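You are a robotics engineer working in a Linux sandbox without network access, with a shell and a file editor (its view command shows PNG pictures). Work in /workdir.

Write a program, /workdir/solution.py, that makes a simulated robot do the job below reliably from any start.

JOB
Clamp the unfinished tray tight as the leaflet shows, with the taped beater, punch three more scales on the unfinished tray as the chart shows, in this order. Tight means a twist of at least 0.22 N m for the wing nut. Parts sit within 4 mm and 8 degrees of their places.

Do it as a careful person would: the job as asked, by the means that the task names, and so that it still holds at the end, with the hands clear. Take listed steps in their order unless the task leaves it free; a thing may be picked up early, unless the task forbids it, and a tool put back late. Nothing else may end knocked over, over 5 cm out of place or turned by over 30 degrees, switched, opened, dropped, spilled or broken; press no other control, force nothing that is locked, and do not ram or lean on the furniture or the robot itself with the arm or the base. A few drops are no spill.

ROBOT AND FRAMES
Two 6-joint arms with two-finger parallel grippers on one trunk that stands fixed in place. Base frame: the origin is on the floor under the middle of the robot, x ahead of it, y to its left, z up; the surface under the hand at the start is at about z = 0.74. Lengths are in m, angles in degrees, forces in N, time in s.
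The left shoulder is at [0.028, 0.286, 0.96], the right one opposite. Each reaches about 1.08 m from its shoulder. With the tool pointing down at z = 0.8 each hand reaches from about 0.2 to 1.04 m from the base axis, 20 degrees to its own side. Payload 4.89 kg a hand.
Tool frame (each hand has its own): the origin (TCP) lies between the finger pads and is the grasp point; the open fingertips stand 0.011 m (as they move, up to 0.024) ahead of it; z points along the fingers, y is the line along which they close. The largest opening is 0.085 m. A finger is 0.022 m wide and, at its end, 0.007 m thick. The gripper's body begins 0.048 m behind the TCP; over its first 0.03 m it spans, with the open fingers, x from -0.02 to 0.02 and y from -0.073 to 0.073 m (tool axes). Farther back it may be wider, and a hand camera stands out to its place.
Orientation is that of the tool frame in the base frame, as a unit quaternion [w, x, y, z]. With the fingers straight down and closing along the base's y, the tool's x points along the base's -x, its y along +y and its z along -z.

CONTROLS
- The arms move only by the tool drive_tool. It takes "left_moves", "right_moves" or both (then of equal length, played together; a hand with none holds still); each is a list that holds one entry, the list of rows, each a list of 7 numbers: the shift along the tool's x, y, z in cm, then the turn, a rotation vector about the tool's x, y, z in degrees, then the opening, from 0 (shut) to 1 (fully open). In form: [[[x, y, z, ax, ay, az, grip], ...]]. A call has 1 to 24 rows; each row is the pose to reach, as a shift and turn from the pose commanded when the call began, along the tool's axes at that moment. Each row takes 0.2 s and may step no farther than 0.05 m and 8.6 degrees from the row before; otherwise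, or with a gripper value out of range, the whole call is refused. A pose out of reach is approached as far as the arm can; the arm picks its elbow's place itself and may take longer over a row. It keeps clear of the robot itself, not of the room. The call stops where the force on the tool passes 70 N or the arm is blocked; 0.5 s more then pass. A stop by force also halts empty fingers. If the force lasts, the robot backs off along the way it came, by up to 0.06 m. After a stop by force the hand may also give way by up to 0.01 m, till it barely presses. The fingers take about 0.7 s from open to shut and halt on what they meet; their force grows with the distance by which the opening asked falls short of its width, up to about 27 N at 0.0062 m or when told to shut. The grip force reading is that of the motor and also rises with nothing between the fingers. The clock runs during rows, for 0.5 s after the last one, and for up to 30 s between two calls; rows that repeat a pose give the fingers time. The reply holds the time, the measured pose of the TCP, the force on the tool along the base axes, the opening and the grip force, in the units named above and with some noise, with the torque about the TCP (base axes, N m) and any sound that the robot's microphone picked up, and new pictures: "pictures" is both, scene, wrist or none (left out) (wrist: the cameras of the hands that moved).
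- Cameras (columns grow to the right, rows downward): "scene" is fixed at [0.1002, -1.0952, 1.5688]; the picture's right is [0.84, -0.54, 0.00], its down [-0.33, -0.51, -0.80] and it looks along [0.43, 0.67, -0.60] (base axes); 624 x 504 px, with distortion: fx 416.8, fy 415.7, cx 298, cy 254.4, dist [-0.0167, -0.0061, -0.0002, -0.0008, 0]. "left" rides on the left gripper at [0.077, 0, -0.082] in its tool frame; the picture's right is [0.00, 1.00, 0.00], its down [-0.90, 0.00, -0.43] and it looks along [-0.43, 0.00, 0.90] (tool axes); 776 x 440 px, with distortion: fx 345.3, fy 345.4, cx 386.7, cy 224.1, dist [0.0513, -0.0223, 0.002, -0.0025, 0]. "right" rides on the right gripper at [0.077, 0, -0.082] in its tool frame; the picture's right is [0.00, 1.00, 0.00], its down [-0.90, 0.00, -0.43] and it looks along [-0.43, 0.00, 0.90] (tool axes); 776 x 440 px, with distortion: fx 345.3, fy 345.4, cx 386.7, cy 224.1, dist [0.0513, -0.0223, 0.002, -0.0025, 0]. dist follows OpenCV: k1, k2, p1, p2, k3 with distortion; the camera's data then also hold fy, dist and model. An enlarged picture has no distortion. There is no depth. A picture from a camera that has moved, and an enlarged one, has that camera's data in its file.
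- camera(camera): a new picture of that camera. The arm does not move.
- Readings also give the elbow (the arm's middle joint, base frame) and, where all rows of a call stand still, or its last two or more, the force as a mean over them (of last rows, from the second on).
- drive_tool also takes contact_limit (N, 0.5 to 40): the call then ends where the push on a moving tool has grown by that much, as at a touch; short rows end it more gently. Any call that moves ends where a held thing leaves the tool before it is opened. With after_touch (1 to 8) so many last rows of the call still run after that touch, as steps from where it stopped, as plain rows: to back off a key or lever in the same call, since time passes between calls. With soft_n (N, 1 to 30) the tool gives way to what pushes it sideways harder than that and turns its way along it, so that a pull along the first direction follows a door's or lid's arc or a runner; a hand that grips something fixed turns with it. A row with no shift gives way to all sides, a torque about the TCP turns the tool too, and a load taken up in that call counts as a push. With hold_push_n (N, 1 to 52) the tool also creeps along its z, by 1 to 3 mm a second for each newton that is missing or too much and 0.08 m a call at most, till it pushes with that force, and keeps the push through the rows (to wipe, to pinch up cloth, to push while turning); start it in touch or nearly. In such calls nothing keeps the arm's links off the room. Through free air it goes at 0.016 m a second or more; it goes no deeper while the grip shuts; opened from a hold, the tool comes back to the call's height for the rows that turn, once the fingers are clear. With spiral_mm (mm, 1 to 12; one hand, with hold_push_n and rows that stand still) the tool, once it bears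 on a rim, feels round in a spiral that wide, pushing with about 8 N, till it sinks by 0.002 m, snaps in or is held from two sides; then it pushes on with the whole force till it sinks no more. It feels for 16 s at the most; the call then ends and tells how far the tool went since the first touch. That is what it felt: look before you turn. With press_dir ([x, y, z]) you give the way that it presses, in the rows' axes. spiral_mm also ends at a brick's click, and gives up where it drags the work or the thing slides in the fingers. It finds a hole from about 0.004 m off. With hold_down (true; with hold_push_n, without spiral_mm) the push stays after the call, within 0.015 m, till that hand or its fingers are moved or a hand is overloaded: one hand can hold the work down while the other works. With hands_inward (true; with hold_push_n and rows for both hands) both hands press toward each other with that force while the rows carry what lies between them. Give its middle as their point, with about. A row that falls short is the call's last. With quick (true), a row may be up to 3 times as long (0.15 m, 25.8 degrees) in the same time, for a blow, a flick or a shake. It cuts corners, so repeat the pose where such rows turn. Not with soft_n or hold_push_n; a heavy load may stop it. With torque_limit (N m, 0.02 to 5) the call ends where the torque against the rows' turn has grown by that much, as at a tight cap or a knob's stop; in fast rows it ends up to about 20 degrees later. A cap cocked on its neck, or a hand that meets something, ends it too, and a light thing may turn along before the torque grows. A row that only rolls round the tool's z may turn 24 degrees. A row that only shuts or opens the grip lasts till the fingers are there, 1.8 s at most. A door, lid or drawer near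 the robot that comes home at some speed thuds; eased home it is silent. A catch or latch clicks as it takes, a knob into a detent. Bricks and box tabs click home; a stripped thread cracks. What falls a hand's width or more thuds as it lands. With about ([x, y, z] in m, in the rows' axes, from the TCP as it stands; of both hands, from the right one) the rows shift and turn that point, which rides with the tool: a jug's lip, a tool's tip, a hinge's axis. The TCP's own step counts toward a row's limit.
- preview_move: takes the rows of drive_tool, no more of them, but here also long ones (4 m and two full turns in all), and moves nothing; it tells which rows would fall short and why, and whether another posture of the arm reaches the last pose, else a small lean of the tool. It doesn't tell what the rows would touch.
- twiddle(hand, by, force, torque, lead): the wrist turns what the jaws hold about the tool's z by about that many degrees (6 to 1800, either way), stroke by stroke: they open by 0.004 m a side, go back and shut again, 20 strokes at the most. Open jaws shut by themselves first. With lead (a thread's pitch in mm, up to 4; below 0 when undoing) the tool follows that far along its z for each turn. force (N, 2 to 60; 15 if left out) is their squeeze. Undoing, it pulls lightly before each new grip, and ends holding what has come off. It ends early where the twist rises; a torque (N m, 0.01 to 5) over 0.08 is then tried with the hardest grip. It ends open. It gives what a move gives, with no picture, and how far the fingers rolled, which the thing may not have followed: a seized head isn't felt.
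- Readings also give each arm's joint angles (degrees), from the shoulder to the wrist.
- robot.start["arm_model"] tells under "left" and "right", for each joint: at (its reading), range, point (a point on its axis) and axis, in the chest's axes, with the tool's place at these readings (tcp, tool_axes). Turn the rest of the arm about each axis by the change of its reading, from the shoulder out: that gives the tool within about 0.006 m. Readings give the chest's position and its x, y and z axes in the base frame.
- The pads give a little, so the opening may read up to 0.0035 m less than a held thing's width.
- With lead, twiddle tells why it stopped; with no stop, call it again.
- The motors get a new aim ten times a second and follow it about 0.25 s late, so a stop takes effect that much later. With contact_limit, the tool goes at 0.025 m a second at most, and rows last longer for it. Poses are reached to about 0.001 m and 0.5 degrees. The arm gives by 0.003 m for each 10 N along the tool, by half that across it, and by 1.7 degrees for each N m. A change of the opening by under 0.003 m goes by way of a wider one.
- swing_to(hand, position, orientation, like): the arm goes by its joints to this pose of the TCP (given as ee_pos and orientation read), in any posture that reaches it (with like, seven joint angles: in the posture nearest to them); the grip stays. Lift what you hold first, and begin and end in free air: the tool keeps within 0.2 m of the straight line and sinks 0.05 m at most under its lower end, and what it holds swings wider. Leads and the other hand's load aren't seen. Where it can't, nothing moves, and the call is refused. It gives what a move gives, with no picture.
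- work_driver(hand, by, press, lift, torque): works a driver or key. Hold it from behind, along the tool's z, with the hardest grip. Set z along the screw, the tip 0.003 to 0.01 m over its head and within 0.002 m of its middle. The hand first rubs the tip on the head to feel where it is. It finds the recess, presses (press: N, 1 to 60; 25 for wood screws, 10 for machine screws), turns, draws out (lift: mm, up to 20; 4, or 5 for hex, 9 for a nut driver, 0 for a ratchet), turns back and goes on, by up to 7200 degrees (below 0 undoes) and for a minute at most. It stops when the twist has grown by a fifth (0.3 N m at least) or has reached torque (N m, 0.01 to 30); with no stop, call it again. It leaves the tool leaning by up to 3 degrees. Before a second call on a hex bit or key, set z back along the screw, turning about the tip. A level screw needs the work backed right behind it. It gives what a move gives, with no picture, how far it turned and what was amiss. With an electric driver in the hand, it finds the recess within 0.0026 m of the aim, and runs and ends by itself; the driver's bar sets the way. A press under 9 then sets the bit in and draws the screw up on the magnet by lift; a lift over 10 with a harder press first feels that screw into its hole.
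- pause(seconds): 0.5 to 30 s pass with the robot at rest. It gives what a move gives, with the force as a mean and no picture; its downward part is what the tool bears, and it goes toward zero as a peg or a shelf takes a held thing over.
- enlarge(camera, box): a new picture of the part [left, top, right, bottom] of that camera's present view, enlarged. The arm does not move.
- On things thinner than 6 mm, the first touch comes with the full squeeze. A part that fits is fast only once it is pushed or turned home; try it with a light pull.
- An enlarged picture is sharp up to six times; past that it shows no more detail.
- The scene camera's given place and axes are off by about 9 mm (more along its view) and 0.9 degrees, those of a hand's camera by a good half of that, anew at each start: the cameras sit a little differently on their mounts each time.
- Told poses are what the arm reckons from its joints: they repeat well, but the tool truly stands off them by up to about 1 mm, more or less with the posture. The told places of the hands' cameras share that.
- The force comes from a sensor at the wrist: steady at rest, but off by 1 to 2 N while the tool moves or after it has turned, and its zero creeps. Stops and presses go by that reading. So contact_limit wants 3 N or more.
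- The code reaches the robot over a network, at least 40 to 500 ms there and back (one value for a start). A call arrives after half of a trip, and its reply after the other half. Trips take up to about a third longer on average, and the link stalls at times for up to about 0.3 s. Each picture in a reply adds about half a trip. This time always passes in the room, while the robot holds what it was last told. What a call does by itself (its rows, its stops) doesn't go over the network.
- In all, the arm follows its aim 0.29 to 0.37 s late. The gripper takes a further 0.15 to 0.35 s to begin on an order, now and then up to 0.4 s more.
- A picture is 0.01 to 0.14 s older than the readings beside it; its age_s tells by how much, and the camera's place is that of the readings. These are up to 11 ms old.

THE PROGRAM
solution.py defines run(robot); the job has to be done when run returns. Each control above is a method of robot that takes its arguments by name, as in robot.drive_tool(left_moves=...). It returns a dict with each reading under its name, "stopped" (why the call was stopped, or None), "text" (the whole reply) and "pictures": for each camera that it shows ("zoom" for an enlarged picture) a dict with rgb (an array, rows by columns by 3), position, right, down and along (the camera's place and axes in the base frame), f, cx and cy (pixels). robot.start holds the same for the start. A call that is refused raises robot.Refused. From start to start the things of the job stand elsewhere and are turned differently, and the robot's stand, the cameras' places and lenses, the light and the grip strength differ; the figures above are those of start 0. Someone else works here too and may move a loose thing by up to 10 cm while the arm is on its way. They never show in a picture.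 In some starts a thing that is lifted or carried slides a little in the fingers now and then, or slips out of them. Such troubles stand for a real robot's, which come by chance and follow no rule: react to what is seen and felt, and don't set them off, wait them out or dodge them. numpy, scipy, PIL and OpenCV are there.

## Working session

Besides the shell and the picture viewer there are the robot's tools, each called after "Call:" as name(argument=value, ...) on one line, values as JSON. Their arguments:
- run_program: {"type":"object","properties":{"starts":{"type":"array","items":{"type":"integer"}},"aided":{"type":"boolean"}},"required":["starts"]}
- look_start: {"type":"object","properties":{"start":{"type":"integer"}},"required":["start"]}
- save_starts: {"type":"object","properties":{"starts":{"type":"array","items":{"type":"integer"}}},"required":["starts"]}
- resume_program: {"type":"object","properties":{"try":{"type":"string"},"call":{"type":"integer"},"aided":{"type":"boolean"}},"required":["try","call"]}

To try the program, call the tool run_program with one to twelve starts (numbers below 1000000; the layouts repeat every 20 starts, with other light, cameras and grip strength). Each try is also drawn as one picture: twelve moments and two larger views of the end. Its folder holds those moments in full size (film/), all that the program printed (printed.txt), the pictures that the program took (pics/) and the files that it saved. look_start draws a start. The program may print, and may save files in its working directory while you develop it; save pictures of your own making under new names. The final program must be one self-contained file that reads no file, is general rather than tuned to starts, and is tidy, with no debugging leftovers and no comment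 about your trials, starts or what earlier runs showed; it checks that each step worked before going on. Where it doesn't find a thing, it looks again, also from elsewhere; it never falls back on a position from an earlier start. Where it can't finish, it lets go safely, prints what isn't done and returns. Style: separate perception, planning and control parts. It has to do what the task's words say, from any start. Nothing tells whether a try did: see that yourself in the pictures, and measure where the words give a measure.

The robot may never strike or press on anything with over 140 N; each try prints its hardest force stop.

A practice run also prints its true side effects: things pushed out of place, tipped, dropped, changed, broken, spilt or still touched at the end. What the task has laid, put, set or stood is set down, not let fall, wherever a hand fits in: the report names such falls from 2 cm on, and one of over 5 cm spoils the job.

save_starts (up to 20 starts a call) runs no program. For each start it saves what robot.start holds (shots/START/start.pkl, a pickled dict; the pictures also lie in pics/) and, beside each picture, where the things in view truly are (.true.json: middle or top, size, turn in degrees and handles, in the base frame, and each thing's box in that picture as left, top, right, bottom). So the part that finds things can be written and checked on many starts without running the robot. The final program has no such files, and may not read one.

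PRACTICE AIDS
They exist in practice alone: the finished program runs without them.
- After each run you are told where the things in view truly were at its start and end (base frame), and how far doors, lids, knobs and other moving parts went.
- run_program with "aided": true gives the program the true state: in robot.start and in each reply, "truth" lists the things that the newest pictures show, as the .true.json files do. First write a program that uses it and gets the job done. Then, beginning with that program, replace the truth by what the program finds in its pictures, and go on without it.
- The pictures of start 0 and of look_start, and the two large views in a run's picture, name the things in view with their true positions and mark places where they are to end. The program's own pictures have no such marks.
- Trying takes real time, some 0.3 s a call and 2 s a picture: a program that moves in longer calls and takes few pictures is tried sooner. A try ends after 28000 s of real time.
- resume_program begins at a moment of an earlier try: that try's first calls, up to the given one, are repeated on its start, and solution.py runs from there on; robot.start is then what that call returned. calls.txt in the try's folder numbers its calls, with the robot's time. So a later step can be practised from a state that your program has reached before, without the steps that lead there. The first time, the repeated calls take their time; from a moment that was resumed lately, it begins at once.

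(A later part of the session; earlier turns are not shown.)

```bash
cd /workdir; cat src/a0_geometry.py src/a1_sizes.py src/b0_view.py
```

```text
"""Clamp the tray as the leaflet shows, then punch three scales as the chart shows.

The file has four parts: geometry and the sizes of the things, perception (pictures to poses),
planning (grasps and routes that keep clear of the room), and control (hands, skills, the job).
Lengths are in m and angles in degrees; a pose is a 4 x 4 matrix in the base frame.
"""
import contextlib
import copy
import itertools
from collections import namedtuple

import cv2
import numpy as np
from scipy.ndimage import map_coordinates, minimum_filter1d
from scipy.optimize import least_squares
from scipy.spatial.transform import Rotation

# ======================================================================================
# Geometry
# ======================================================================================

X, Y, Z = np.eye(3)
DOWN = np.diag([-1.0, 1.0, -1.0, 1.0])


def unit(v):
    return v / np.maximum(np.linalg.norm(v, axis=-1, keepdims=True), 1e-12)


def wrap(angle, period=360.0):
    return (angle + period / 2) % period - period / 2


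def heading(angle):
    """The level unit vector(s) at this angle from the x axis."""
    a = np.radians(angle)
    return np.stack([np.cos(a), np.sin(a), np.zeros_like(a)], -1)


def bearing(v):
    return float(np.degrees(np.arctan2(v[1], v[0])))


def shift(*offset):
    pose = np.eye(4)
    pose[:3, 3] = np.hstack(offset)
    return pose


def turn(axis, angle):
    pose = np.eye(4)
    pose[:3, :3] = cv2.Rodrigues(np.asarray(axis, float) * np.radians(angle))[0]
    return pose


def screw(motion):
    """The pose that six numbers stand for: a shift, and a rotation vector in radians."""
    return shift(motion[:3]) @ turn(motion[3:], np.degrees(1.0))


def inverse(pose):
    return np.linalg.inv(pose)


def moved(pose, points):
    return np.asarray(points, float) @ pose[:3, :3].T + pose[:3, 3]


def place_of(pose):
    return pose[:3, 3].copy()


def yaw_of(pose):
    return bearing(pose[:3, 0])


def tilt_of(pose):
    return float(np.degrees(np.arccos(np.clip(pose[2, 2], -1, 1))))


def turn_of(pose):
    return Rotation.from_matrix(pose[:3, :3]).as_rotvec(degrees=True)


def apart(a, b):
    """Distance and angle between two poses."""
    return np.linalg.norm(a[:3, 3] - b[:3, 3]), np.linalg.norm(turn_of(inverse(a) @ b))


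def is_near(a, b, distance, angle):
    gap, twist = apart(a, b)
    return gap <= distance and twist <= angle


def level_gap(a, b):
    return float(np.hypot(a[0] - b[0], a[1] - b[1]))


def raised(pose, height):
    return shift(0, 0, height) @ pose


def hand_pose(place, yaw=0.0, lean=0.0):
    """A tool pose with the fingers down, then leant so that they point toward the yaw."""
    return shift(place) @ turn(Z, yaw) @ turn(Y, -lean) @ DOWN


def box(x, y, z):
    """The corners of a box that spans the given ranges."""
    return np.array(list(itertools.product(x, y, z)), float)


def ring(radius, z, count=24):
    return radius * heading(np.arange(count) * 360.0 / count) + z * Z


# ---- The hand -------------------------------------------------------------------------

FULL_OPENING = 0.085
CAMERA = shift(0.077, 0, -0.082) @ turn(Z, 90) @ turn(X, -25.52)


def tip_reach(opening):
    """How far the fingertips stand ahead of the TCP."""
    return np.sqrt(0.057 ** 2 - (opening / 2 - 0.006) ** 2) - 0.0327


def finger_boxes(opening):
    """Pads, backings and knuckles as (x, y, z) ranges in the tool's frame."""
    half, tip = opening / 2, tip_reach(opening)
    one = [((-0.011, 0.011), (half, half + 0.008), (tip - 0.038, tip)),
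           ((-0.008, 0.008), (half + 0.008, half + 0.016), (tip - 0.030, tip - 0.004)),
           ((-0.015, 0.015), (half + 0.006, half + 0.031), (tip - 0.050, tip - 0.028)),
           ((-0.020, 0.020), (0.0, max(half + 0.031, 0.062)), (-0.090, tip - 0.050))]
    return one + [(x, (-y[1], -y[0]), z) for x, y, z in one]


# ---- The things: each has its own frame, with the origin in the middle of its foot -----

TABLE = 0.740
BOARD_HALF, BOARD_TOP = (0.109, 0.217), 0.030
STUD_Y, STUD_TOP, HEEL_Y, HEEL_TOP = 0.179, 0.1207, 0.205, 0.087
BLOCK_HALF, BLOCK_TOP, HOLE_FLOOR = 0.032, 0.045, 0.008
PAD_OUTER, PAD_INNER, PAD_TOP = 0.0915, 0.041, 0.014
TRAY_RADIUS, TRAY_TOP = 0.161, 0.042
STRAP_HALF, STRAP_TOP = (0.033, 0.012), 0.012
NUT_SPAN, NUT_TOP = 0.046, 0.0265
BEATER_HALF, BEATER_TOP = (0.179, 0.0235), 0.030
PUNCH_LENGTH, SLEEVE_RADIUS = 0.096, 0.0066

SCALE_RADIUS, FIELD_BEARING = 0.0064, 25.4
ROW_RADII = 0.0754 + 0.0078 * np.arange(8)
ROW_SLOTS = (36, 40, 43, 47, 51, 55, 59, 62)
FIELD_SPANS = ((-5, 5), (-6, 5), (-7, 6), (-8, 7), (-8, 7), (-10, 7), (-10, 8), (-11, 8))


def tray_height(radius):
    """The height of the tray's inner face over its foot."""
    return np.interp(radius, [0.105, 0.110, 0.115, 0.120, 0.125, 0.130, 0.1426, 0.148, 0.159],
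                     [0.011, 0.0119, 0.0129, 0.0142, 0.0159, 0.0182, 0.0267, 0.0327, 0.042])


def on_tray(points):
    return np.c_[points[:, :2], tray_height(np.hypot(points[:, 0], points[:, 1]))]


def slot_pose(row, index):
    """A scale's place in the tray's frame, x toward the rim. The index falls clockwise."""
    angle = FIELD_BEARING + (index + row % 2 / 2) * 360.0 / ROW_SLOTS[row]
    return turn(Z, angle) @ shift(ROW_RADII[row], 0, tray_height(ROW_RADII[row]))


def scale_arc(slot, count=9, half_angle=75):
    return on_tray(moved(slot, SCALE_RADIUS * heading(np.linspace(-half_angle, half_angle, count))))


# ======================================================================================
# Perception
# ======================================================================================


def blur(image, sigma):
    return cv2.GaussianBlur(image, (0, 0), sigma)


def sample(image, pixels):
    """The image's values at a 2-D array of pixel places; zero outside the picture."""
    pixels = np.clip(pixels, -100, 5000).astype(np.float32)
    return cv2.remap(image, pixels[..., 0], pixels[..., 1], cv2.INTER_LINEAR)


def fill_hull(image, pixels, value):
    corners = np.round(np.clip(pixels, -4000, 4000) * 16).astype(np.int32)
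    cv2.fillConvexPoly(image, cv2.convexHull(corners), value, shift=4)


def ramp(value, start, end):
    return np.clip((value - start) / (end - start), 0, 1)


COLOURS = {
    "brass": lambda red, yellow: ramp(yellow, 0.10, 0.45) * ramp(red, 0.48, 0.36),
    "red": lambda red, yellow: ramp(red, 0.12, 0.28) * ramp(yellow, 0.65, 0.40),
    "orange": lambda red, yellow: ramp(red, 0.24, 0.42) * ramp(yellow, 0.20, 0.50),
    "steel": lambda red, yellow: ramp(red + yellow, -0.13, -0.35) * ramp(red + yellow, -1.1, -0.8),
    "dull": lambda red, yellow: ramp(red + yellow, -0.06, -0.20),
    "blue": lambda red, yellow: ramp(red + yellow, -0.68, -1.00),
    "wood": lambda red, yellow: ramp(np.hypot(red, 0.6 * yellow), 0.14, 0.09),
}


class View:
    """A hand camera's picture, and the place from which it was taken."""

    def __init__(self, picture, tool_place, opening, mount=None, wood=None):
        self.rgb = np.asarray(picture["rgb"], np.float32)
        self.focal = np.array([picture["f"], picture.get("fy", picture["f"])])
        self.middle = np.array([picture["cx"], picture["cy"]])
        self.distortion = np.array(picture.get("dist", np.zeros(5)), float)
        axes = Rotation.from_matrix(np.c_[picture["right"], picture["down"], picture["along"]])
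        self.tool = shift(tool_place)
        self.tool[:3, :3] = axes.as_matrix() @ CAMERA[:3, :3].T
        self.opening, self.wood = opening, wood
        self.maps = {}
        self.set_mount(mount)

    def set_mount(self, mount):
        """Take in how the camera sits (None while that is unknown) and mask the fingers."""
        self.pose = self.tool @ CAMERA @ (np.eye(4) if mount is None else mount)
        self.clear = np.ones(self.rgb.shape[:2], np.float32)
        margin = np.array([-1, 1]) * (0.006 if mount is None else 0.0007)
        for spans in finger_boxes(self.opening):
            fill_hull(self.clear, self.project(moved(self.tool, box(*(spans + margin)))), 0)

    def depth(self, points):
        return (np.asarray(points) - self.pose[:3, 3]) @ self.pose[:3, 2]

    def project(self, points):
        local = (np.asarray(points, float) - self.pose[:3, 3]) @ self.pose[:3, :3]
        depth = np.maximum(local[..., 2], 0.004)
        x, y = local[..., 0] / depth, local[..., 1] / depth
        k1, k2, p1, p2 = self.distortion[:4]
        r2 = np.minimum(x * x + y * y, 2.0)
        gain = 1 + k1 * r2 + k2 * r2 * r2 + 2 * p1 * np.clip(y, -2, 2) + 2 * p2 * np.clip(x, -2, 2)
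        return np.stack([x * gain + p2 * r2, y * gain + p1 * r2], -1) * self.focal + self.middle

    def rays(self, pixels):
        """The directions of these pixels, in the camera's axes."""
        flat = ((np.asarray(pixels, float) - self.middle) / self.focal).reshape(-1, 1, 2)
        flat = cv2.undistortPoints(flat, np.eye(3), self.distortion).reshape(-1, 2)
        return np.c_[flat, np.ones(len(flat))]

    def on_level(self, pixels, z):
        return meet_level(self.pose, self.rays(pixels), z)

    def shows(self, points):
        """The share of these points that is in the picture and not behind a finger."""
        return float(sample(self.clear, self.project(np.atleast_2d(points))[None]).mean())

    def pixel_size(self, point):
        return max(float(self.depth(point)), 0.02) / self.focal[0]

    def tint(self):
        """Red over green and green over blue, as logarithms: colour without brightness."""
        level = np.log(blur(self.rgb, 0.9) + 4)
        return level[..., :2] - level[..., 1:]

    def colour(self, name):
        """How much each pixel is of the named colour, from 0 to 1, judged against the table's wood."""
        if name not in self.maps:
            red, yellow = (self.tint() - self.wood).astype(np.float32).transpose(2, 0, 1)
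            self.maps[name] = COLOURS[name](red, yellow)
        return self.maps[name]


def meet_level(camera, rays, z):
    rays = rays @ camera[:3, :3].T
    return camera[:3, 3] + rays * ((z - camera[2, 3]) / np.minimum(rays[:, 2], -1e-3))[:, None]


class Grid:
    """A map of a level patch: rows go along y, columns along x."""

    def __init__(self, low, high, cell):
        self.low, self.cell = np.array(low[:2], float), cell
        self.xy = np.stack(np.meshgrid(np.arange(low[0], high[0], cell), np.arange(low[1], high[1], cell)), -1)

    def points(self, z):
        return np.dstack([self.xy, np.broadcast_to(z, self.xy.shape[:2])])

    def places(self, cells, z):
        cells = np.atleast_2d(cells)
        return np.c_[self.low + cells * self.cell, np.full(len(cells), z)]

    def cells(self, points):
        return (np.asarray(points)[..., :2] - self.low) / self.cell


BENCH = (0.16, -1.04), (1.12, 0.40)


# ---- How the cameras sit on their mounts ----------------------------------------------


def table_grain(view, grid):
    """The picture laid onto the table top, its grain brought out, and where it can be trusted."""
    pixels = view.project(grid.points(TABLE))
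    grey = np.log(sample(view.rgb.mean(2), pixels) + 10)
    grain = blur(grey, 1.0) - blur(grey, 6.0)
    grain /= np.sqrt(blur(grain * grain, 10.0)) + 0.005
    trusted = cv2.erode((sample(view.clear, pixels) > 0.99).astype(np.uint8), np.ones((31, 31)))
    return np.clip(128 + 35 * grain, 0, 255).astype(np.uint8), trusted


def match_grain(first, second):
    """Pairs of cells at which two pictures of the table show the same spot."""
    spots = cv2.goodFeaturesToTrack(first[0], 200, 0.001, 18, mask=first[1] & second[1], blockSize=11)
    if spots is None:
        return np.zeros((0, 2, 2))
    found = cv2.calcOpticalFlowPyrLK(first[0], second[0], spots, None, winSize=(25, 25), maxLevel=3)[0]
    pairs = np.concatenate([spots, found], 1)
    pairs = pairs[np.linalg.norm(pairs[:, 0] - pairs[:, 1], axis=1) < 45]
    patches = [[cv2.getRectSubPix(image[0], (25, 25), (float(x), float(y)))
                for image, (x, y) in zip((first, second), pair)] for pair in pairs]
    likeness = np.array([cv2.matchTemplate(*two, cv2.TM_CCOEFF_NORMED)[0, 0] for two in patches])
    return pairs[likeness > 0.8]


def wood_tint(views):
    """The table's colour to one camera: the commonest of the warm colours that it sees."""
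    tints = np.vstack([view.tint()[view.clear > 0][::7] for view in views])
    warmth = tints.sum(1)
    tints = tints[warmth > np.percentile(warmth, 93) - 0.2]
    counts, reds, yellows = np.histogram2d(*tints.T, bins=np.arange(-0.2, 1.2, 0.01))
    i, j = np.unravel_index(blur(counts, 2.0).argmax(), counts.shape)
    return np.array([reds[i], yellows[j]]) + 0.005


def calibrate(views_by_side):
    """Each camera's offset on its mount: the one with which all views agree on the table's grain."""
    sides = list(views_by_side)
    views = [(sides.index(side), view) for side in sides for view in views_by_side[side]]
    grid = Grid(*BENCH, 0.0013)
    offsets = np.zeros(6 * len(sides))

    def gaps(offsets):
        mounts = [screw(six) for six in offsets.reshape(-1, 6)]
        cameras = [view.tool @ CAMERA @ mounts[k] for k, view in views]
        return np.vstack([meet_level(cameras[i], a, TABLE) - meet_level(cameras[j], b, TABLE)
                          for i, j, a, b in matches])[:, :2]

    def softened(offsets, scale):
        gap = gaps(offsets) / scale
        return (gap / np.sqrt(1 + (gap ** 2).sum(1, keepdims=True))).ravel()

    for scales in ((0.010, 0.003, 0.001), (0.002, 0.0005)):
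        grains = [table_grain(view, grid) for _, view in views]
        matches = []
        for i, j in itertools.combinations(range(len(views)), 2):
            pairs = match_grain(grains[i], grains[j])
            if len(pairs) > 3:
                both = zip((views[i][1], views[j][1]), pairs.transpose(1, 0, 2))
                matches.append((i, j, *(v.rays(v.project(grid.places(cells, TABLE))) for v, cells in both)))
        for scale in scales:
            offsets = least_squares(softened, offsets, args=(scale,), x_scale=0.001, max_nfev=30).x
        mounts = [screw(six) for six in offsets.reshape(-1, 6)]
        for k, view in views:
            view.set_mount(mounts[k])
    agreeing = int((np.linalg.norm(gaps(offsets), axis=1) < 0.001).sum())
    return dict(zip(sides, mounts)), agreeing
```

```bash
cd /workdir; cat src/b1_fit.py src/b2_shapes.py src/b3_find.py
```

```text
# ---- Fitting a shape's outline to pictures --------------------------------------------

LEVEL = np.array([0.02, 0.02, 0, 0, 0, 0.5])
FREE = np.array([0.02, 0.02, 0.02, 0.3, 0.3, 0.5])


class Shape:
    """What a thing looks like: convex solids of a colour each, and curves ("edge" or bright "line").

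    Of a shiny bar only the upper face shows its own colour; its sides mirror what it lies on.
    """

    def __init__(self, solids=(), curves=(), spacing=0.002, shiny_bar=False):
        self.solids, self.spacing, self.shiny_bar = solids, spacing, shiny_bar
        self.curves = {}
        for cue in {cue for _, cue in curves}:
            lines = [line for line, its_cue in curves if its_cue == cue]
            self.curves[cue] = (np.vstack(lines), unit(np.vstack([np.gradient(p, axis=0) for p in lines])))

    def outline(self, pose, view, with_curves=True):
        """The outline as seen: a list of (cue, points in the thing's frame, normals in the picture)."""
        parts, hulls = [], []
        for corners, cue in self.solids:
            if self.shiny_bar:
                corners = corners[corners @ unit(pose[2, :3] ** 9) > (corners @ unit(pose[2, :3] ** 9)).mean()]
            pixels = view.project(moved(pose, corners))
            order = cv2.convexHull(pixels.astype(np.float32), returnPoints=False)[:, 0]
            loop = np.r_[order, order[0]]
            sides = np.diff(pixels[loop], axis=0)
            normals = unit(sides[:, ::-1] * [1, -1])
            lengths = np.r_[0, np.cumsum(np.linalg.norm(np.diff(corners[loop], axis=0), axis=1))]
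            marks = np.arange(self.spacing / 2, lengths[-1], self.spacing)
            points = np.stack([np.interp(marks, lengths, axis) for axis in corners[loop].T], 1)
            parts.append((cue, points, normals[np.searchsorted(lengths, marks) - 1]))
            hulls.append((normals, (normals * pixels[order]).sum(1)))
        for cue, (points, tangents) in self.curves.items() if with_curves else ():
            along = view.project(moved(pose, points + 1e-4 * tangents)) - view.project(moved(pose, points))
            parts.append((cue, points, unit(along[:, ::-1] * [1, -1])))
        seen = []
        for k, (cue, points, normals) in enumerate(parts):
            placed = moved(pose, points)
            pixels = view.project(placed)
            keep = (sample(view.clear, pixels[None])[0] > 0.99) & (view.depth(placed) > 0.02)
            for j, (planes, offsets) in enumerate(hulls):
                if j != k and k < len(hulls) and (j < k or parts[j][0] == cue):
                    keep &= (pixels @ planes.T - offsets).max(1) > 1.5
            if keep.any():
                seen.append((cue, points[keep], normals[keep]))
        return seen


def across(view, image, pixels, normals, offsets):
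    """An image's values along the outline's normals, averaged over a short stretch of the outline."""
    places = pixels[:, None] + offsets[..., None] * normals[:, None]
    along = normals[:, None, ::-1] * [1.2, -1.2]
    values = sum(sample(image, places + k * along) for k in (-1, 0, 1)) / 3
    return values, sample(view.clear, places) > 0.99


def cue_strength(view, cue, pixels, normals, offsets, width):
    """How strongly the cue shows at each offset along each normal; width is its blur, in offsets."""
    def smooth(rows, sigma):
        return cv2.GaussianBlur(rows, (int(3 * sigma) * 2 + 3, 1), sigma, borderType=cv2.BORDER_REPLICATE)

    values, clear = across(view, view.colour(cue) if cue in COLOURS else view.rgb, pixels, normals, offsets)
    if cue == "line":
        level = np.log(values.mean(2) + 25)
        strength = 12 * (smooth(level, width) - smooth(level, 2.2 * width))
    elif cue == "edge":
        level = np.log(smooth(values, width) + 30)
        slope = np.gradient(level - 0.6 * level.mean(2, keepdims=True), axis=1)
        strength = 12 * width * np.linalg.norm(slope, axis=2)
    else:
        strength = -3 * width * np.gradient(smooth(values, width), axis=1)
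    strength = np.maximum(strength, 0) * (smooth(clear.astype(np.float32), 2 * width) > 0.98)
    return strength / (strength.max(1, keepdims=True) + 0.25)


def fit_once(shape, pose, views, reach, freedom, pivot, fine):
    """Move the pose so that its outline falls on what the pictures show within reach of it."""
    steps = np.linspace(-1.25, 1.25, 51)
    nudges = [pivot @ screw(1e-4 * row) @ inverse(pivot) @ pose for row in np.diag(freedom)]
    slopes, strengths = [], []
    for view in views:
        for cue, points, normals in shape.outline(pose, view, fine):
            placed = moved(pose, points)
            pixels = view.project(placed)
            span = np.maximum(reach * view.focal[0] / view.depth(placed), 3.0)[:, None]
            width = max(1.0, 16 / span.mean())
            cue = "edge" if fine and cue in COLOURS else cue
            strengths.append(cue_strength(view, cue, pixels, normals, span * steps, width) ** 3)
            drift = [((view.project(moved(nudge, points)) - pixels) * normals).sum(1) for nudge in nudges]
            slopes.append(np.stack(drift, 1) / span * 1e4)
    if not slopes:
        return pose
    slopes, strengths, change = np.vstack(slopes), np.vstack(strengths), np.zeros(6)
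    for window in np.geomspace(0.7, 0.15, 9):
        weights = strengths * np.exp(-0.5 * ((steps - (slopes @ change)[:, None]) / window) ** 2)
        aims = weights @ steps / (weights.sum(1) + 1e-9)
        weighted = slopes.T * weights.max(1)
        change = np.linalg.solve(weighted @ slopes + 4 * window ** 2 * np.eye(6), weighted @ aims)
    return pivot @ screw(change * freedom) @ inverse(pivot) @ pose


def fit(shape, pose, views, reaches, freedom=LEVEL, pivot=None):
    """Fit in passes of falling reach: by colour first, by sharp edges and curves at the end.

    freedom gives how far the pose may be off along and about the pivot's axes.
    """
    for reach in reaches:
        about = shift(place_of(pose)) if pivot is None else pivot
        pose = fit_once(shape, pose, views, reach, freedom, about, fine=reach < 0.0026)
    return pose


def likeness(shape, pose, views):
    """How much of the shape's outline shows as a border of its colour, from 0 to 1."""
    borders = [np.zeros(12)]
    for view in views:
        step = max(0.0015 / view.pixel_size(place_of(pose)), 1.6)
        for cue, points, normals in shape.outline(pose, view, with_curves=False):
            if cue in COLOURS:
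                pixels = view.project(moved(pose, points))
                values, clear = across(view, view.colour(cue), pixels, normals, np.array([[-step, step]]))
                borders.append((values[:, 0] - values[:, 1])[clear.all(1)])
    return float(np.concatenate(borders).mean())


# ---- What the things look like --------------------------------------------------------


def lathe(*profile, count=24):
    return np.vstack([ring(radius, z, count) for radius, z in profile])


def nut_wing(side):
    edge = [(7, 15), (10, 5.3), (18.8, 8.5), (20.5, 10.8), (23, 22), (22, 25), (19.9, 26.5), (13.9, 26.5),
            (11.6, 25)]
    return np.array([(side * x, y, z) for x, z in edge for y in (-2.8, 2.8)]) / 1000


def beater_length(*sections):
    """A length of the beater, from its cross-sections (x, half width, half height)."""
    corners = [(1, 0.62), (0.78, 1)]
    return np.array([(x, sy * a * half_y, BEATER_TOP / 2 + sz * b * half_z) for x, half_y, half_z in sections
                     for a, b in corners for sy in (-1, 1) for sz in (-1, 1)])


STOPS = [moved(turn(Z, angle), box((0.094, 0.110), (-0.008, 0.008), (BOARD_TOP, BOARD_TOP + 0.016)))
         for angle in (45, 135, 225, 315)]
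BOLTS = [place + lathe((0.0075, 0), (0.007, 0.001))
         for place in box((-0.0853, 0.0853), (-0.1908, 0.1908), (BOARD_TOP,))]
RINGS = [on_tray(ring(radius, 0, 60)) for radius in (0.066, 0.070, 0.074, 0.078, 0.1426, 0.1452, 0.1478)]
FIELD = [scale_arc(slot_pose(row, index), 7)
         for row, (first, last) in enumerate(FIELD_SPANS) for index in range(first, last + 1)]

SHAPES = {
    "board": Shape([(stop, "brass") for stop in STOPS] + [(bolt, "steel") for bolt in BOLTS]),
    "stud": Shape([(lathe((0.004, -0.034), (0.004, -0.0008), (0.0032, 0)), "steel")], spacing=0.0007),
    "hole": Shape(curves=[(ring(0.0077, BLOCK_TOP, 48), "edge")]),
    "pad": Shape([(lathe((PAD_OUTER, 0), (PAD_OUTER, 0.0125), (0.090, PAD_TOP), count=72), "red")],
                 [(ring(PAD_INNER, PAD_TOP, 48), "edge")], spacing=0.005),
    "tray": Shape([(lathe((TRAY_RADIUS, 0.0405), (0.1595, TRAY_TOP), count=120), "brass")], spacing=0.006),
    "rings": Shape(curves=[(line, "line") for line in RINGS]),
    "chasing": Shape(curves=[(line, "line") for line in RINGS + FIELD]),
    "strap": Shape([(box(*[(-half, half) for half in STRAP_HALF], (0, STRAP_TOP)), "steel")],
                   [(ring(0.005, STRAP_TOP, 32), "edge")], shiny_bar=True),
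    "nut": Shape([(lathe((0.0105, 0), (0.0105, 0.0015), (0.0077, 0.0152)), "brass"),
                  (nut_wing(1), "brass"), (nut_wing(-1), "brass")], spacing=0.0012),
    "beater": Shape([(beater_length((-0.132, 0.0238, 0.0153), (-0.040, 0.0238, 0.0153)), "blue"),
                     (beater_length((-0.179, 0.008, 0.007), (-0.173, 0.017, 0.012), (-0.158, 0.0225, 0.0145),
                                    (0.145, 0.0235, 0.015), (0.171, 0.017, 0.012), (0.179, 0.008, 0.007)),
                      "dull")], spacing=0.004),
    "punch": Shape([(lathe((SLEEVE_RADIUS, 0.025), (SLEEVE_RADIUS, 0.064)), "orange"),
                    (lathe((0.0052, 0.064), (0.0052, 0.091), (0.006, PUNCH_LENGTH)), "edge")], spacing=0.001),
    "standing punch": Shape([(lathe((SLEEVE_RADIUS, 0.037), (SLEEVE_RADIUS, 0.060)), "orange")],
                            spacing=0.001),
}

UPRIGHT = np.eye(4)
RESTS = {
    "strap": [UPRIGHT, shift(0, STRAP_TOP / 2, STRAP_HALF[1]) @ turn(X, 90)],
    "nut": [UPRIGHT, shift(0, 0.012, 0.0105) @ turn(X, 108)],
    "beater": [UPRIGHT, shift(0, BEATER_TOP / 2, BEATER_HALF[1]) @ turn(X, 90)],
    "punch": [shift(0, 0, SLEEVE_RADIUS) @ turn(Y, 90)],
    "standing punch": [shift(0, 0, HOLE_FLOOR)],
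}
ROUND = ("pad", "tray", "standing punch")


# ---- Finding things -------------------------------------------------------------------

NO_SPIN = np.array([1, 1, 1, 1, 1, 0])


def colour_map(views, colour, points):
    """The mean of a colour at the grid's points, over the views that show each."""
    total, count = 0.0, 0.0
    for view in views:
        pixels = view.project(points)
        clear = sample(view.clear, pixels)
        total, count = total + clear * sample(view.colour(colour), pixels), count + clear
    return total / np.maximum(count, 1)


def outline_kernel(solids, cell):
    """A filter that answers to colour just inside the solids' outline from above, and none outside."""
    half = int(max(np.abs(corners[:, :2]).max() for corners in solids) / cell) + 6
    body = np.zeros((2 * half + 1,) * 2, np.float32)
    for corners in solids:
        fill_hull(body, corners[:, :2] / cell + half, 1)
    disc = cv2.getStructuringElement(cv2.MORPH_ELLIPSE, (7, 7))
    inner, outer = body - cv2.erode(body, disc), cv2.dilate(body, disc) - body
    return inner / inner.sum() - outer / outer.sum()


def guesses(kind, views, region, ground, vacant):
    """Rough poses, each way that the thing can lie, at which its main colour has the right outline."""
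    grid, shape = Grid(*region, 0.002), SHAPES[kind]
    colour, heights = shape.solids[0][1], ground(grid.xy)
    for rest in RESTS.get(kind, [UPRIGHT]):
        solids = [moved(rest, corners) for corners, cue in shape.solids if cue == colour]
        middle = np.vstack(solids).mean(0)
        evidence = colour_map(views, colour, grid.points(heights + middle[2]))
        size = np.linalg.norm(np.vstack(solids) - middle, axis=1).max()
        yaws = [0] if kind in ROUND else np.arange(0, 180, 0.35 / size)
        answers = np.array([cv2.filter2D(evidence, -1, outline_kernel(
            [moved(turn(Z, yaw), corners - middle) for corners in solids], grid.cell),
            borderType=cv2.BORDER_CONSTANT) for yaw in yaws])
        best = answers.max(0)
        best[best > 0.06] *= vacant(grid.points(heights + middle[2])[best > 0.06])
        enough = max(0.061, 0.4 * best.max())
        for _ in range(8):
            _, peak, _, (column, row) = cv2.minMaxLoc(best)
            if peak < enough:
                break
            cv2.circle(best, (column, row), 14, 0, -1)
            yaw = yaws[answers[:, row, column].argmax()]
            place = shift(grid.xy[row, column], heights[row, column])
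            yield [place @ turn(Z, yaw + extra) @ shift(-middle[:2], 0) @ rest
                   for extra in ([0] if kind in ROUND else range(0, 360, 45))]


def best_views(views, kind, pose, count=6):
    """The views that show the most of a thing, the most steeply."""
    points = moved(pose, np.vstack([corners for corners, _ in SHAPES[kind].solids]))
    merits = [view.shows(points) * unit(place_of(view.pose) - place_of(pose))[2] for view in views]
    return [views[k] for k in np.argsort(merits)[::-1][:count] if merits[k] >= 0.5 * max(merits)]


def flat_ground(xy):
    return np.full(xy.shape[:-1], TABLE)


def find(kind, views, region=BENCH, ground=flat_ground, vacant=lambda points: True):
    """All places where such a thing may rest level on the ground: (likeness, pose), the best first."""
    shape, found = SHAPES[kind], []
    for poses in guesses(kind, views, region, ground, vacant):
        chosen = best_views(views, kind, poses[0])
        fitted = [fit(shape, pose, chosen[:3], (0.012, 0.006, 0.003)) for pose in poses]
        found += [(likeness(shape, pose, chosen), pose) for pose in fitted]
    kept = []
    for score, pose in sorted(found, key=lambda entry: -entry[0]):
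        if all(level_gap(middle_of(kind, pose), middle_of(kind, other)) > 0.024 for _, other in kept):
            kept.append((score, pose))
    return kept


def middle_of(kind, pose):
    corners = np.vstack([corners for corners, _ in SHAPES[kind].solids])
    return moved(pose, (corners.min(0) + corners.max(0)) / 2)


def line_map(view, point):
    """Thin bright lines, such as the chased ones near this point, from 0 to 1."""
    width = max(0.0005 / view.pixel_size(point), 0.8)
    level = np.log(view.rgb.mean(2) + 25)
    return np.clip(25 * (blur(level, width) - blur(level, 2.2 * width)), 0, 1) * view.clear


def field_scores(pose, views, turns):
    """How well the field of scales lies on bright lines, with the tray turned by each of these angles."""
    points = np.array([moved(pose @ turn(Z, angle), np.vstack(FIELD)) for angle in turns])
    hits, seen = 0.0, 30.0
    for view in views:
        pixels = view.project(points)
        hits = hits + sample(line_map(view, place_of(pose)), pixels).sum(1)
        seen = seen + sample(view.clear, pixels).sum(1)
    return hits / seen


def fit_tray(pose, views, freedom=LEVEL, reach=0.012, turn_range=180):
    """The tray's pose by its rim, its rings and its field of scales, and how well that field fits."""
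    pose = fit(SHAPES["tray"], pose, views, (reach, reach / 2, 0.004, 0.003), freedom * NO_SPIN)
    pose = fit(SHAPES["rings"], pose, views, (0.0015,), LEVEL * NO_SPIN)
    turns = np.arange(-turn_range, turn_range, 0.5)
    pose = pose @ turn(Z, turns[field_scores(pose, views, turns).argmax()])
    pose = fit(SHAPES["chasing"], pose, views, (0.0015, 0.001), freedom)
    return float(field_scores(pose, views, [0])[0]), pose


def map_table(views, grid):
    """Where the table top is, and where something that is not wood hides it in every view."""
    wood, seen = np.zeros((2, *grid.xy.shape[:2]), bool)
    for view in views:
        pixels = view.project(grid.points(TABLE))
        clear = sample(view.clear, pixels) > 0.99
        wood |= clear & (sample(blur(view.colour("wood"), 1.5), pixels) > 0.6)
        seen |= clear
    mostly = blur(colour_map(views, "wood", grid.points(TABLE)), 1.0) > 0.7
    mostly = cv2.morphologyEx(mostly.astype(np.uint8), cv2.MORPH_OPEN, np.ones((5, 5)))
    top = np.zeros(wood.shape, np.uint8)
    fill_hull(top, max(cv2.findContours(mostly, cv2.RETR_EXTERNAL, cv2.CHAIN_APPROX_SIMPLE)[0],
                       key=cv2.contourArea)[:, 0], 1)
    return top > 0, seen & ~wood
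```

```bash
cd /workdir; cat src/b4_bench.py src/b5_read.py src/c0_kin.py
```

```text
# ---- What is known of the bench -------------------------------------------------------

BULKS = {"pad": (PAD_OUTER, PAD_OUTER, PAD_TOP), "tray": (TRAY_RADIUS, TRAY_RADIUS, TRAY_TOP),
         "strap": (*STRAP_HALF, STRAP_TOP), "nut": (NUT_SPAN / 2, 0.0105, NUT_TOP),
         "beater": (*BEATER_HALF, BEATER_TOP), "punch": (SLEEVE_RADIUS, SLEEVE_RADIUS, PUNCH_LENGTH)}
CARD_HEIGHT = 0.28


def lattice(spans, counts):
    return box(*[np.linspace(*span, count) for span, count in zip(spans, counts)])


def as_balls(points):
    return np.c_[points, np.zeros(len(points))]


def moved_balls(pose, balls):
    return np.c_[moved(pose, balls[:, :3]), balls[:, 3]]


class Thing:
    """A loose thing: where it was at first, and where it was last seen."""

    def __init__(self, kind, pose):
        self.kind, self.home, self.pose = kind, pose, pose
        self.held = self.lost = False
        half_x, half_y, height = BULKS[kind]
        if kind in ROUND:
            self.skin = lathe(*itertools.product(np.linspace(0.02, half_x, 8), (0, height)), count=40)
        else:
            self.skin = lattice(((-half_x, half_x), (-half_y, half_y), (0, height)), (15, 3, 5))

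    def middle(self):
        return moved(self.pose, BULKS[self.kind][2] / 2 * Z)


class Bench:
    """What is known of the bench: the table, the board with its fittings, the loose things, the wall."""

    def __init__(self, board, grid, top):
        self.board, self.grid = board, grid
        self.studs = [board @ shift(0, side * STUD_Y, STUD_TOP) for side in (1, -1)]
        self.block = None
        self.things = []
        self.inland = cv2.distanceTransform(np.pad(top, 1).astype(np.uint8), cv2.DIST_L2, 5)[1:-1, 1:-1]
        self.fronts = np.full(len(top), grid.xy[0, -1, 0])

    def all(self, kind):
        return [thing for thing in self.things if thing.kind == kind]

    def one(self, kind):
        return self.all(kind)[0]

    def after(self, changes):
        """The bench as it will be once these things are at other poses (None: in the hand)."""
        future = copy.copy(self)
        future.things = [thing for thing in self.things if thing not in changes]
        future.things += [Thing(thing.kind, pose) for thing, pose in changes.items() if pose is not None]
        return future

    def from_edge(self, points):
        """How far these points are inside the table's edge."""
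        return map_coordinates(self.inland.T, self.grid.cells(np.atleast_2d(points)).T, order=1) * self.grid.cell

    def note_tall_things(self, hidden):
        """Behind the board, whatever hides the table and is not a known thing is a card or the wall."""
        points = self.grid.points(TABLE + 0.005).reshape(-1, 3)
        unknown = (self.gaps(points) > 0.03) & (points[:, 0] > self.board[0, 3] + 0.2)
        tall = cv2.morphologyEx((hidden & unknown.reshape(hidden.shape)).astype(np.uint8),
                                cv2.MORPH_OPEN, np.ones((5, 5)))
        on_table = self.inland.max(1) * self.grid.cell > 0.04
        fronts = np.where(tall > 0, self.grid.xy[..., 0], self.fronts[:, None]).min(1)
        wall = np.percentile(fronts[on_table], 60)
        self.fronts = minimum_filter1d(np.where(on_table, np.minimum(fronts, wall), wall), 9)

    def front(self, y):
        return np.interp(y, self.grid.xy[:, 0, 1], self.fronts)

    def blocks(self, without=()):
        """All that stands on the table: (pose, half length, half width, height, whether round)."""
        blocks = [(self.board, *BOARD_HALF, BOARD_TOP, False)]
        blocks += [(self.board @ turn(Z, angle) @ shift(0.102, 0, 0), 0.008, 0.008, BOARD_TOP + 0.016, False)
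                   for angle in (45, 135, 225, 315)]
        for side in (1, -1):
            blocks += [(self.board @ shift(0, side * STUD_Y, 0), 0.008, 0.008, STUD_TOP, True),
                       (self.board @ shift(0, side * HEEL_Y, 0), 0.019, 0.011, HEEL_TOP, False)]
        if self.block is not None:
            blocks.append((self.block, BLOCK_HALF, BLOCK_HALF, BLOCK_TOP, False))
        return blocks + [(thing.pose, *BULKS[thing.kind], thing.kind in ROUND)
                         for thing in self.things if not thing.held and thing not in without]

    def gaps(self, points, without=(), height_gain=1.0):
        """Each point's distance from the nearest thing on the table, below zero inside one."""
        least = np.full(len(points), np.inf)
        for pose, half_x, half_y, height, is_round in self.blocks(without):
            x, y, z = ((points - pose[:3, 3]) @ pose[:3, :3]).T
            sides = (np.hypot(x, y) - half_x, 0 * y - half_y) if is_round else (abs(x) - half_x, abs(y) - half_y)
            beyond = np.array([*sides, (abs(z - height / 2) - height / 2) * height_gain])
            outside = np.sqrt((np.maximum(beyond, 0) ** 2).sum(0))
            least = np.minimum(least, outside + np.minimum(beyond.max(0), 0))
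        return least

    def room(self, balls, without=()):
        """The least room round these balls. Heights are sure, so room under a point counts fourfold."""
        (x, y, z), radii = balls[:, :3].T, balls[:, 3]
        gain = np.where(radii > 0, 1.0, 4.0)
        card = np.maximum(self.front(y) - x, z - TABLE - CARD_HEIGHT)
        rooms = [(z - TABLE) * gain, card, self.fronts.max() - x, self.gaps(balls[:, :3], without, gain)]
        return float((np.min(rooms, 0) - radii).min())

    def vacant(self, points, without=()):
        """Which of these points are over the table and in no known thing."""
        flat = [thing for thing in self.things if thing.kind in ROUND or thing.lost]
        return ((points[:, 2] > self.ground(points[:, :2], without)) & (self.from_edge(points) > 0)
                & (self.gaps(points, (*flat, *without)) > 0) & (points[:, 0] < self.front(points[:, 1])))

    def ground(self, xy, without=()):
        """The height of what a thing would lie on at these places."""
        points = np.concatenate([xy, np.zeros_like(xy[..., :1])], -1)
        on_board = (abs(moved(inverse(self.board), points)[..., :2]) < BOARD_HALF).all(-1)
        heights = TABLE + BOARD_TOP * on_board
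        for thing in self.things:
            if thing.kind in ROUND and not thing.held and thing not in without:
                radius = np.linalg.norm(xy - thing.pose[:2, 3], axis=-1)
                inner, top = (0, tray_height(radius)) if thing.kind == "tray" else (PAD_INNER, PAD_TOP)
                covered = (radius >= inner) & (radius < BULKS[thing.kind][0])
                heights = np.maximum(heights, covered * (thing.pose[2, 3] + top))
        return heights


# ---- Reading the bench ----------------------------------------------------------------

COUNTS = {"tray": 1, "pad": 1, "beater": 1, "strap": 2, "nut": 2}
COARSE, FINE = (0.012, 0.006, 0.003), (0.0015, 0.001)


def candidates(bench, thing, views, region):
    """Where in this region a thing may lie: on the table, on the board, or on a round thing."""
    found = find(thing.kind, views, region, lambda xy: bench.ground(xy, (thing,)),
                 lambda points: bench.vacant(points, (thing,)))
    return [entry for entry in found if entry[0] > 0.12]


def read_bench(views):
    """The bench as the survey shows it. A thing that does not show is marked as lost."""
    boards, punches = find("board", views), find("standing punch", views)
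    if not boards or not punches or boards[0][0] < 0.35:
        return None
    board, grid = boards[0][1], Grid(*BENCH, 0.005)
    top, hidden = map_table(views, grid)
    bench = Bench(shift(place_of(board)) @ turn(Z, wrap(yaw_of(board), 180)), grid, top)
    bench.block = shift(punches[0][1][:2, 3], TABLE) @ turn(Z, yaw_of(bench.board))
    bench.things.append(Thing("punch", raised(bench.block, HOLE_FLOOR)))
    for kind, count in COUNTS.items():
        if kind == "strap":
            bench.note_tall_things(hidden)
        least = 0.15 if kind == "tray" else 0.3
        poses = [pose for score, pose in find(kind, views, vacant=bench.vacant) if score > least]
        for k in range(count):
            thing = Thing(kind, poses[k] if k < len(poses) else board)
            thing.lost = k >= len(poses)
            if kind == "tray":
                thing.pose = fit_tray(thing.pose, best_views(views, kind, thing.pose, 3))[1]
            bench.things.append(thing)
    return bench


def locate_studs(studs, sightings, mount, far=0.47):
    """The studs' places, and the mount turned about a far point so that the near views agree too."""
    terms, offsets = [], []
    for k, (stud, views) in enumerate(zip(studs, sightings)):
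        for view in views:
            seen = fit(SHAPES["stud"], stud, [view], (0.003, 0.0015, 0.0008), np.array([0.003, 0.003, 0, 0, 0, 0]))
            terms.append(np.c_[np.eye(2, 4, 2 * k), view.tool[:2, :2]])
            offsets.append((seen - stud)[:2, 3])
    *errors, bias = np.linalg.lstsq(np.vstack(terms), np.hstack(offsets), rcond=None)[0].reshape(3, 2)
    nudge = np.cross(Z, bias @ CAMERA[:2, :3]) / (far - sightings[0][0].depth(place_of(studs[0])))
    return ([shift(error, 0) @ stud for error, stud in zip(errors, studs)],
            mount @ screw(np.r_[far * Z, nudge]) @ shift(-far * Z))


def refit(kind, pose, views, freedom=LEVEL):
    """A thing's exact pose near the believed one, and how well it fits there."""
    if kind == "tray":
        return fit_tray(pose, views, freedom)
    pose = fit(SHAPES[kind], pose, views, COARSE + FINE, freedom)
    return likeness(SHAPES[kind], pose, views), pose


def examine(bench, thing, guess, views):
    """From close views, how a thing lies at a guessed place: level in one of its ways, or leaning."""
    middle, size = middle_of(thing.kind, guess)[:2], max(BULKS[thing.kind]) + 0.04
    found = candidates(bench, thing, views, (middle - size, middle + size)) if views else []
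    if not found:
        return 0.0, guess
    level = refit(thing.kind, found[0][1], views)
    leaning = refit(thing.kind, fit(SHAPES[thing.kind], level[1], views, (size / 5, size / 8), FREE), views, FREE)
    return leaning if leaning[0] > level[0] + 0.03 and not is_near(level[1], leaning[1], 0.002, 3) else level


def refit_held(kind, pose, view):
    """A held thing's pose. It can slide along the pads and turn between them; a wide one also sags."""
    shape = SHAPES[kind]
    if kind == "tray":
        return fit_tray(pose, [view], FREE, turn_range=20)[1]
    sag = 0.05 if kind == "pad" else 0
    slid = fit(shape, pose, [view], COARSE + FINE, np.array([0.01, 0.001, 0.01, sag, 0.2, 0]), view.tool)
    kept = fit(shape, pose, [view], FINE, np.array([0.001, 0.001, 0, 0, 0, 0]))
    return slid if likeness(shape, slid, [view]) > likeness(shape, kept, [view]) + 0.05 else kept


def wing_pose(pose, view):
    """The pose of a nut on its stud, however its wings stand, and how well it fits."""
    spin = np.array([0.001, 0.001, 0, 0, 0, 0.5])
    return max((refit("nut", pose @ turn(Z, yaw), [view], spin) for yaw in range(0, 180, 30)),
               key=lambda entry: entry[0])


# ======================================================================================
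# Planning
# ======================================================================================


class Arm:
    """The build of one arm: where its links are, and what its joints read, for a tool pose."""

    UPPER, FORE, SIDE_STEP, WRIST_STEP, WRIST_TO_TOOL = 0.425, 0.392, 0.134, 0.100, 0.242

    def __init__(self, side, start):
        model = start["arm_model"][side]
        self.sign = 1 if side == "right" else -1
        self.base = np.add(model["point"][0], start["chest position"])
        self.ranges = np.delete(np.array(model["range"]), 2, axis=0)

    def posture(self, pose):
        """Joint angles and links (end, end, radius), or None where the pose is out of reach."""
        wrist = moved(pose, -self.WRIST_TO_TOOL * Z)
        if level_gap(wrist, self.base) < self.SIDE_STEP + 0.05:
            return None
        offset = np.degrees(np.arcsin(self.SIDE_STEP / level_gap(wrist, self.base)))
        swing = bearing(wrist - self.base) - self.sign * offset
        ahead, side = heading(swing), self.sign * heading(swing + 90)
        tool_x, tool_z = pose[:3, 0], pose[:3, 2]
        step = unit(np.cross(tool_z, self.sign * side))
        knuckle = wrist - self.WRIST_STEP * step
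        cuff = knuckle - self.SIDE_STEP * side
        out, up = (cuff - self.base) @ ahead, cuff[2] - self.base[2]
        fold = (out ** 2 + up ** 2 - self.UPPER ** 2 - self.FORE ** 2) / (2 * self.UPPER * self.FORE)
        if abs(fold) >= 1:
            return None
        bend = np.arccos(fold)
        lift = np.arctan2(out, up) - np.arctan2(self.FORE * np.sin(bend), self.UPPER + self.FORE * fold)
        pitch = lift + bend + np.arctan2(step[2], step @ ahead)
        roll = self.sign * np.arctan2(step @ pose[:3, 1], -step @ tool_x)
        joints = np.r_[self.sign * swing, np.degrees([lift, bend, pitch, np.arccos(tool_z @ side), roll])]
        elbow = self.base + self.UPPER * (np.sin(lift) * ahead + np.cos(lift) * Z)
        links = [(self.base + 0.138 * side, elbow + 0.138 * side, 0.062), (elbow, cuff, 0.045),
                 (cuff - 0.02 * side, knuckle, 0.048), (knuckle - 0.025 * step, wrist, 0.048),
                 (wrist - 0.025 * tool_z, wrist + 0.09 * tool_z, 0.045)]
        return joints, links

    def slack(self, pose):
        """How far the nearest joint is from its limit, or the wrist or elbow from lying straight."""
        posture = self.posture(pose)
        if posture is None:
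            return -1.0
        joints = posture[0]
        limits = np.minimum(joints - self.ranges[:, 0], self.ranges[:, 1] - joints)
        return min(limits.min() - 6, joints[2] - 15, joints[4] - 18, 162 - joints[4])

    def balls(self, pose):
        """The forearm and wrist as balls (x, y, z, radius)."""
        return np.vstack([np.c_[np.linspace(a, b, 6), np.full(6, radius)]
                          for a, b, radius in self.posture(pose)[1][1:]])

    def own_room(self, pose, balls):
        """The least room between these balls and the arm's own foot and upper arm."""
        a, b, radius = self.posture(pose)[1][0]
        spine = np.vstack([np.linspace(a, b, 10), np.linspace(self.base, self.base - 0.2 * Z, 5)])
        return (np.linalg.norm(balls[:, None, :3] - spine, axis=2) - balls[:, 3:]).min() - radius - 0.015

    def attitude(self, pose):
        """The tool's lean (two angles) and its yaw, counted so that the wrist never winds past its stop."""
        lean = unit(np.cross(-Z, pose[:3, 2])) * (180 - tilt_of(pose))
        yaw = yaw_of(turn(lean, -1) @ pose @ DOWN)
        posture = self.posture(pose)
        wound = 0.0 if posture is None else self.sign * (posture[0][0] - posture[0][5])
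        return np.r_[moved(turn(Z, -yaw), lean)[:2], wound + wrap(yaw - wound)]

    def glide(self, start, goal, step=0.04, centre=0 * Z):
        """Poses from start to goal, eased in and out, with the tool's point centre on a straight line."""
        first, change = self.attitude(start), self.attitude(goal) - self.attitude(start)
        origin, line = moved(start, centre), moved(goal, centre) - moved(start, centre)
        swing = np.linalg.norm(change[:2]) + abs(change[2])
        length = np.linalg.norm(line) + np.radians(swing) * np.linalg.norm(centre)
        count = int(np.ceil(max(length / step, swing / min(7.5, 3 + 120 * step))))
        poses = []
        for share in (np.arange(count) + 0.5) / count if count > 1 else ():
            lean_x, lean_y, yaw = first + share * change
            poses.append(shift(origin + share * line) @ turn(Z, yaw) @ turn([lean_x, lean_y, 0], 1)
                         @ DOWN @ shift(-centre))
        return poses + [goal]
```

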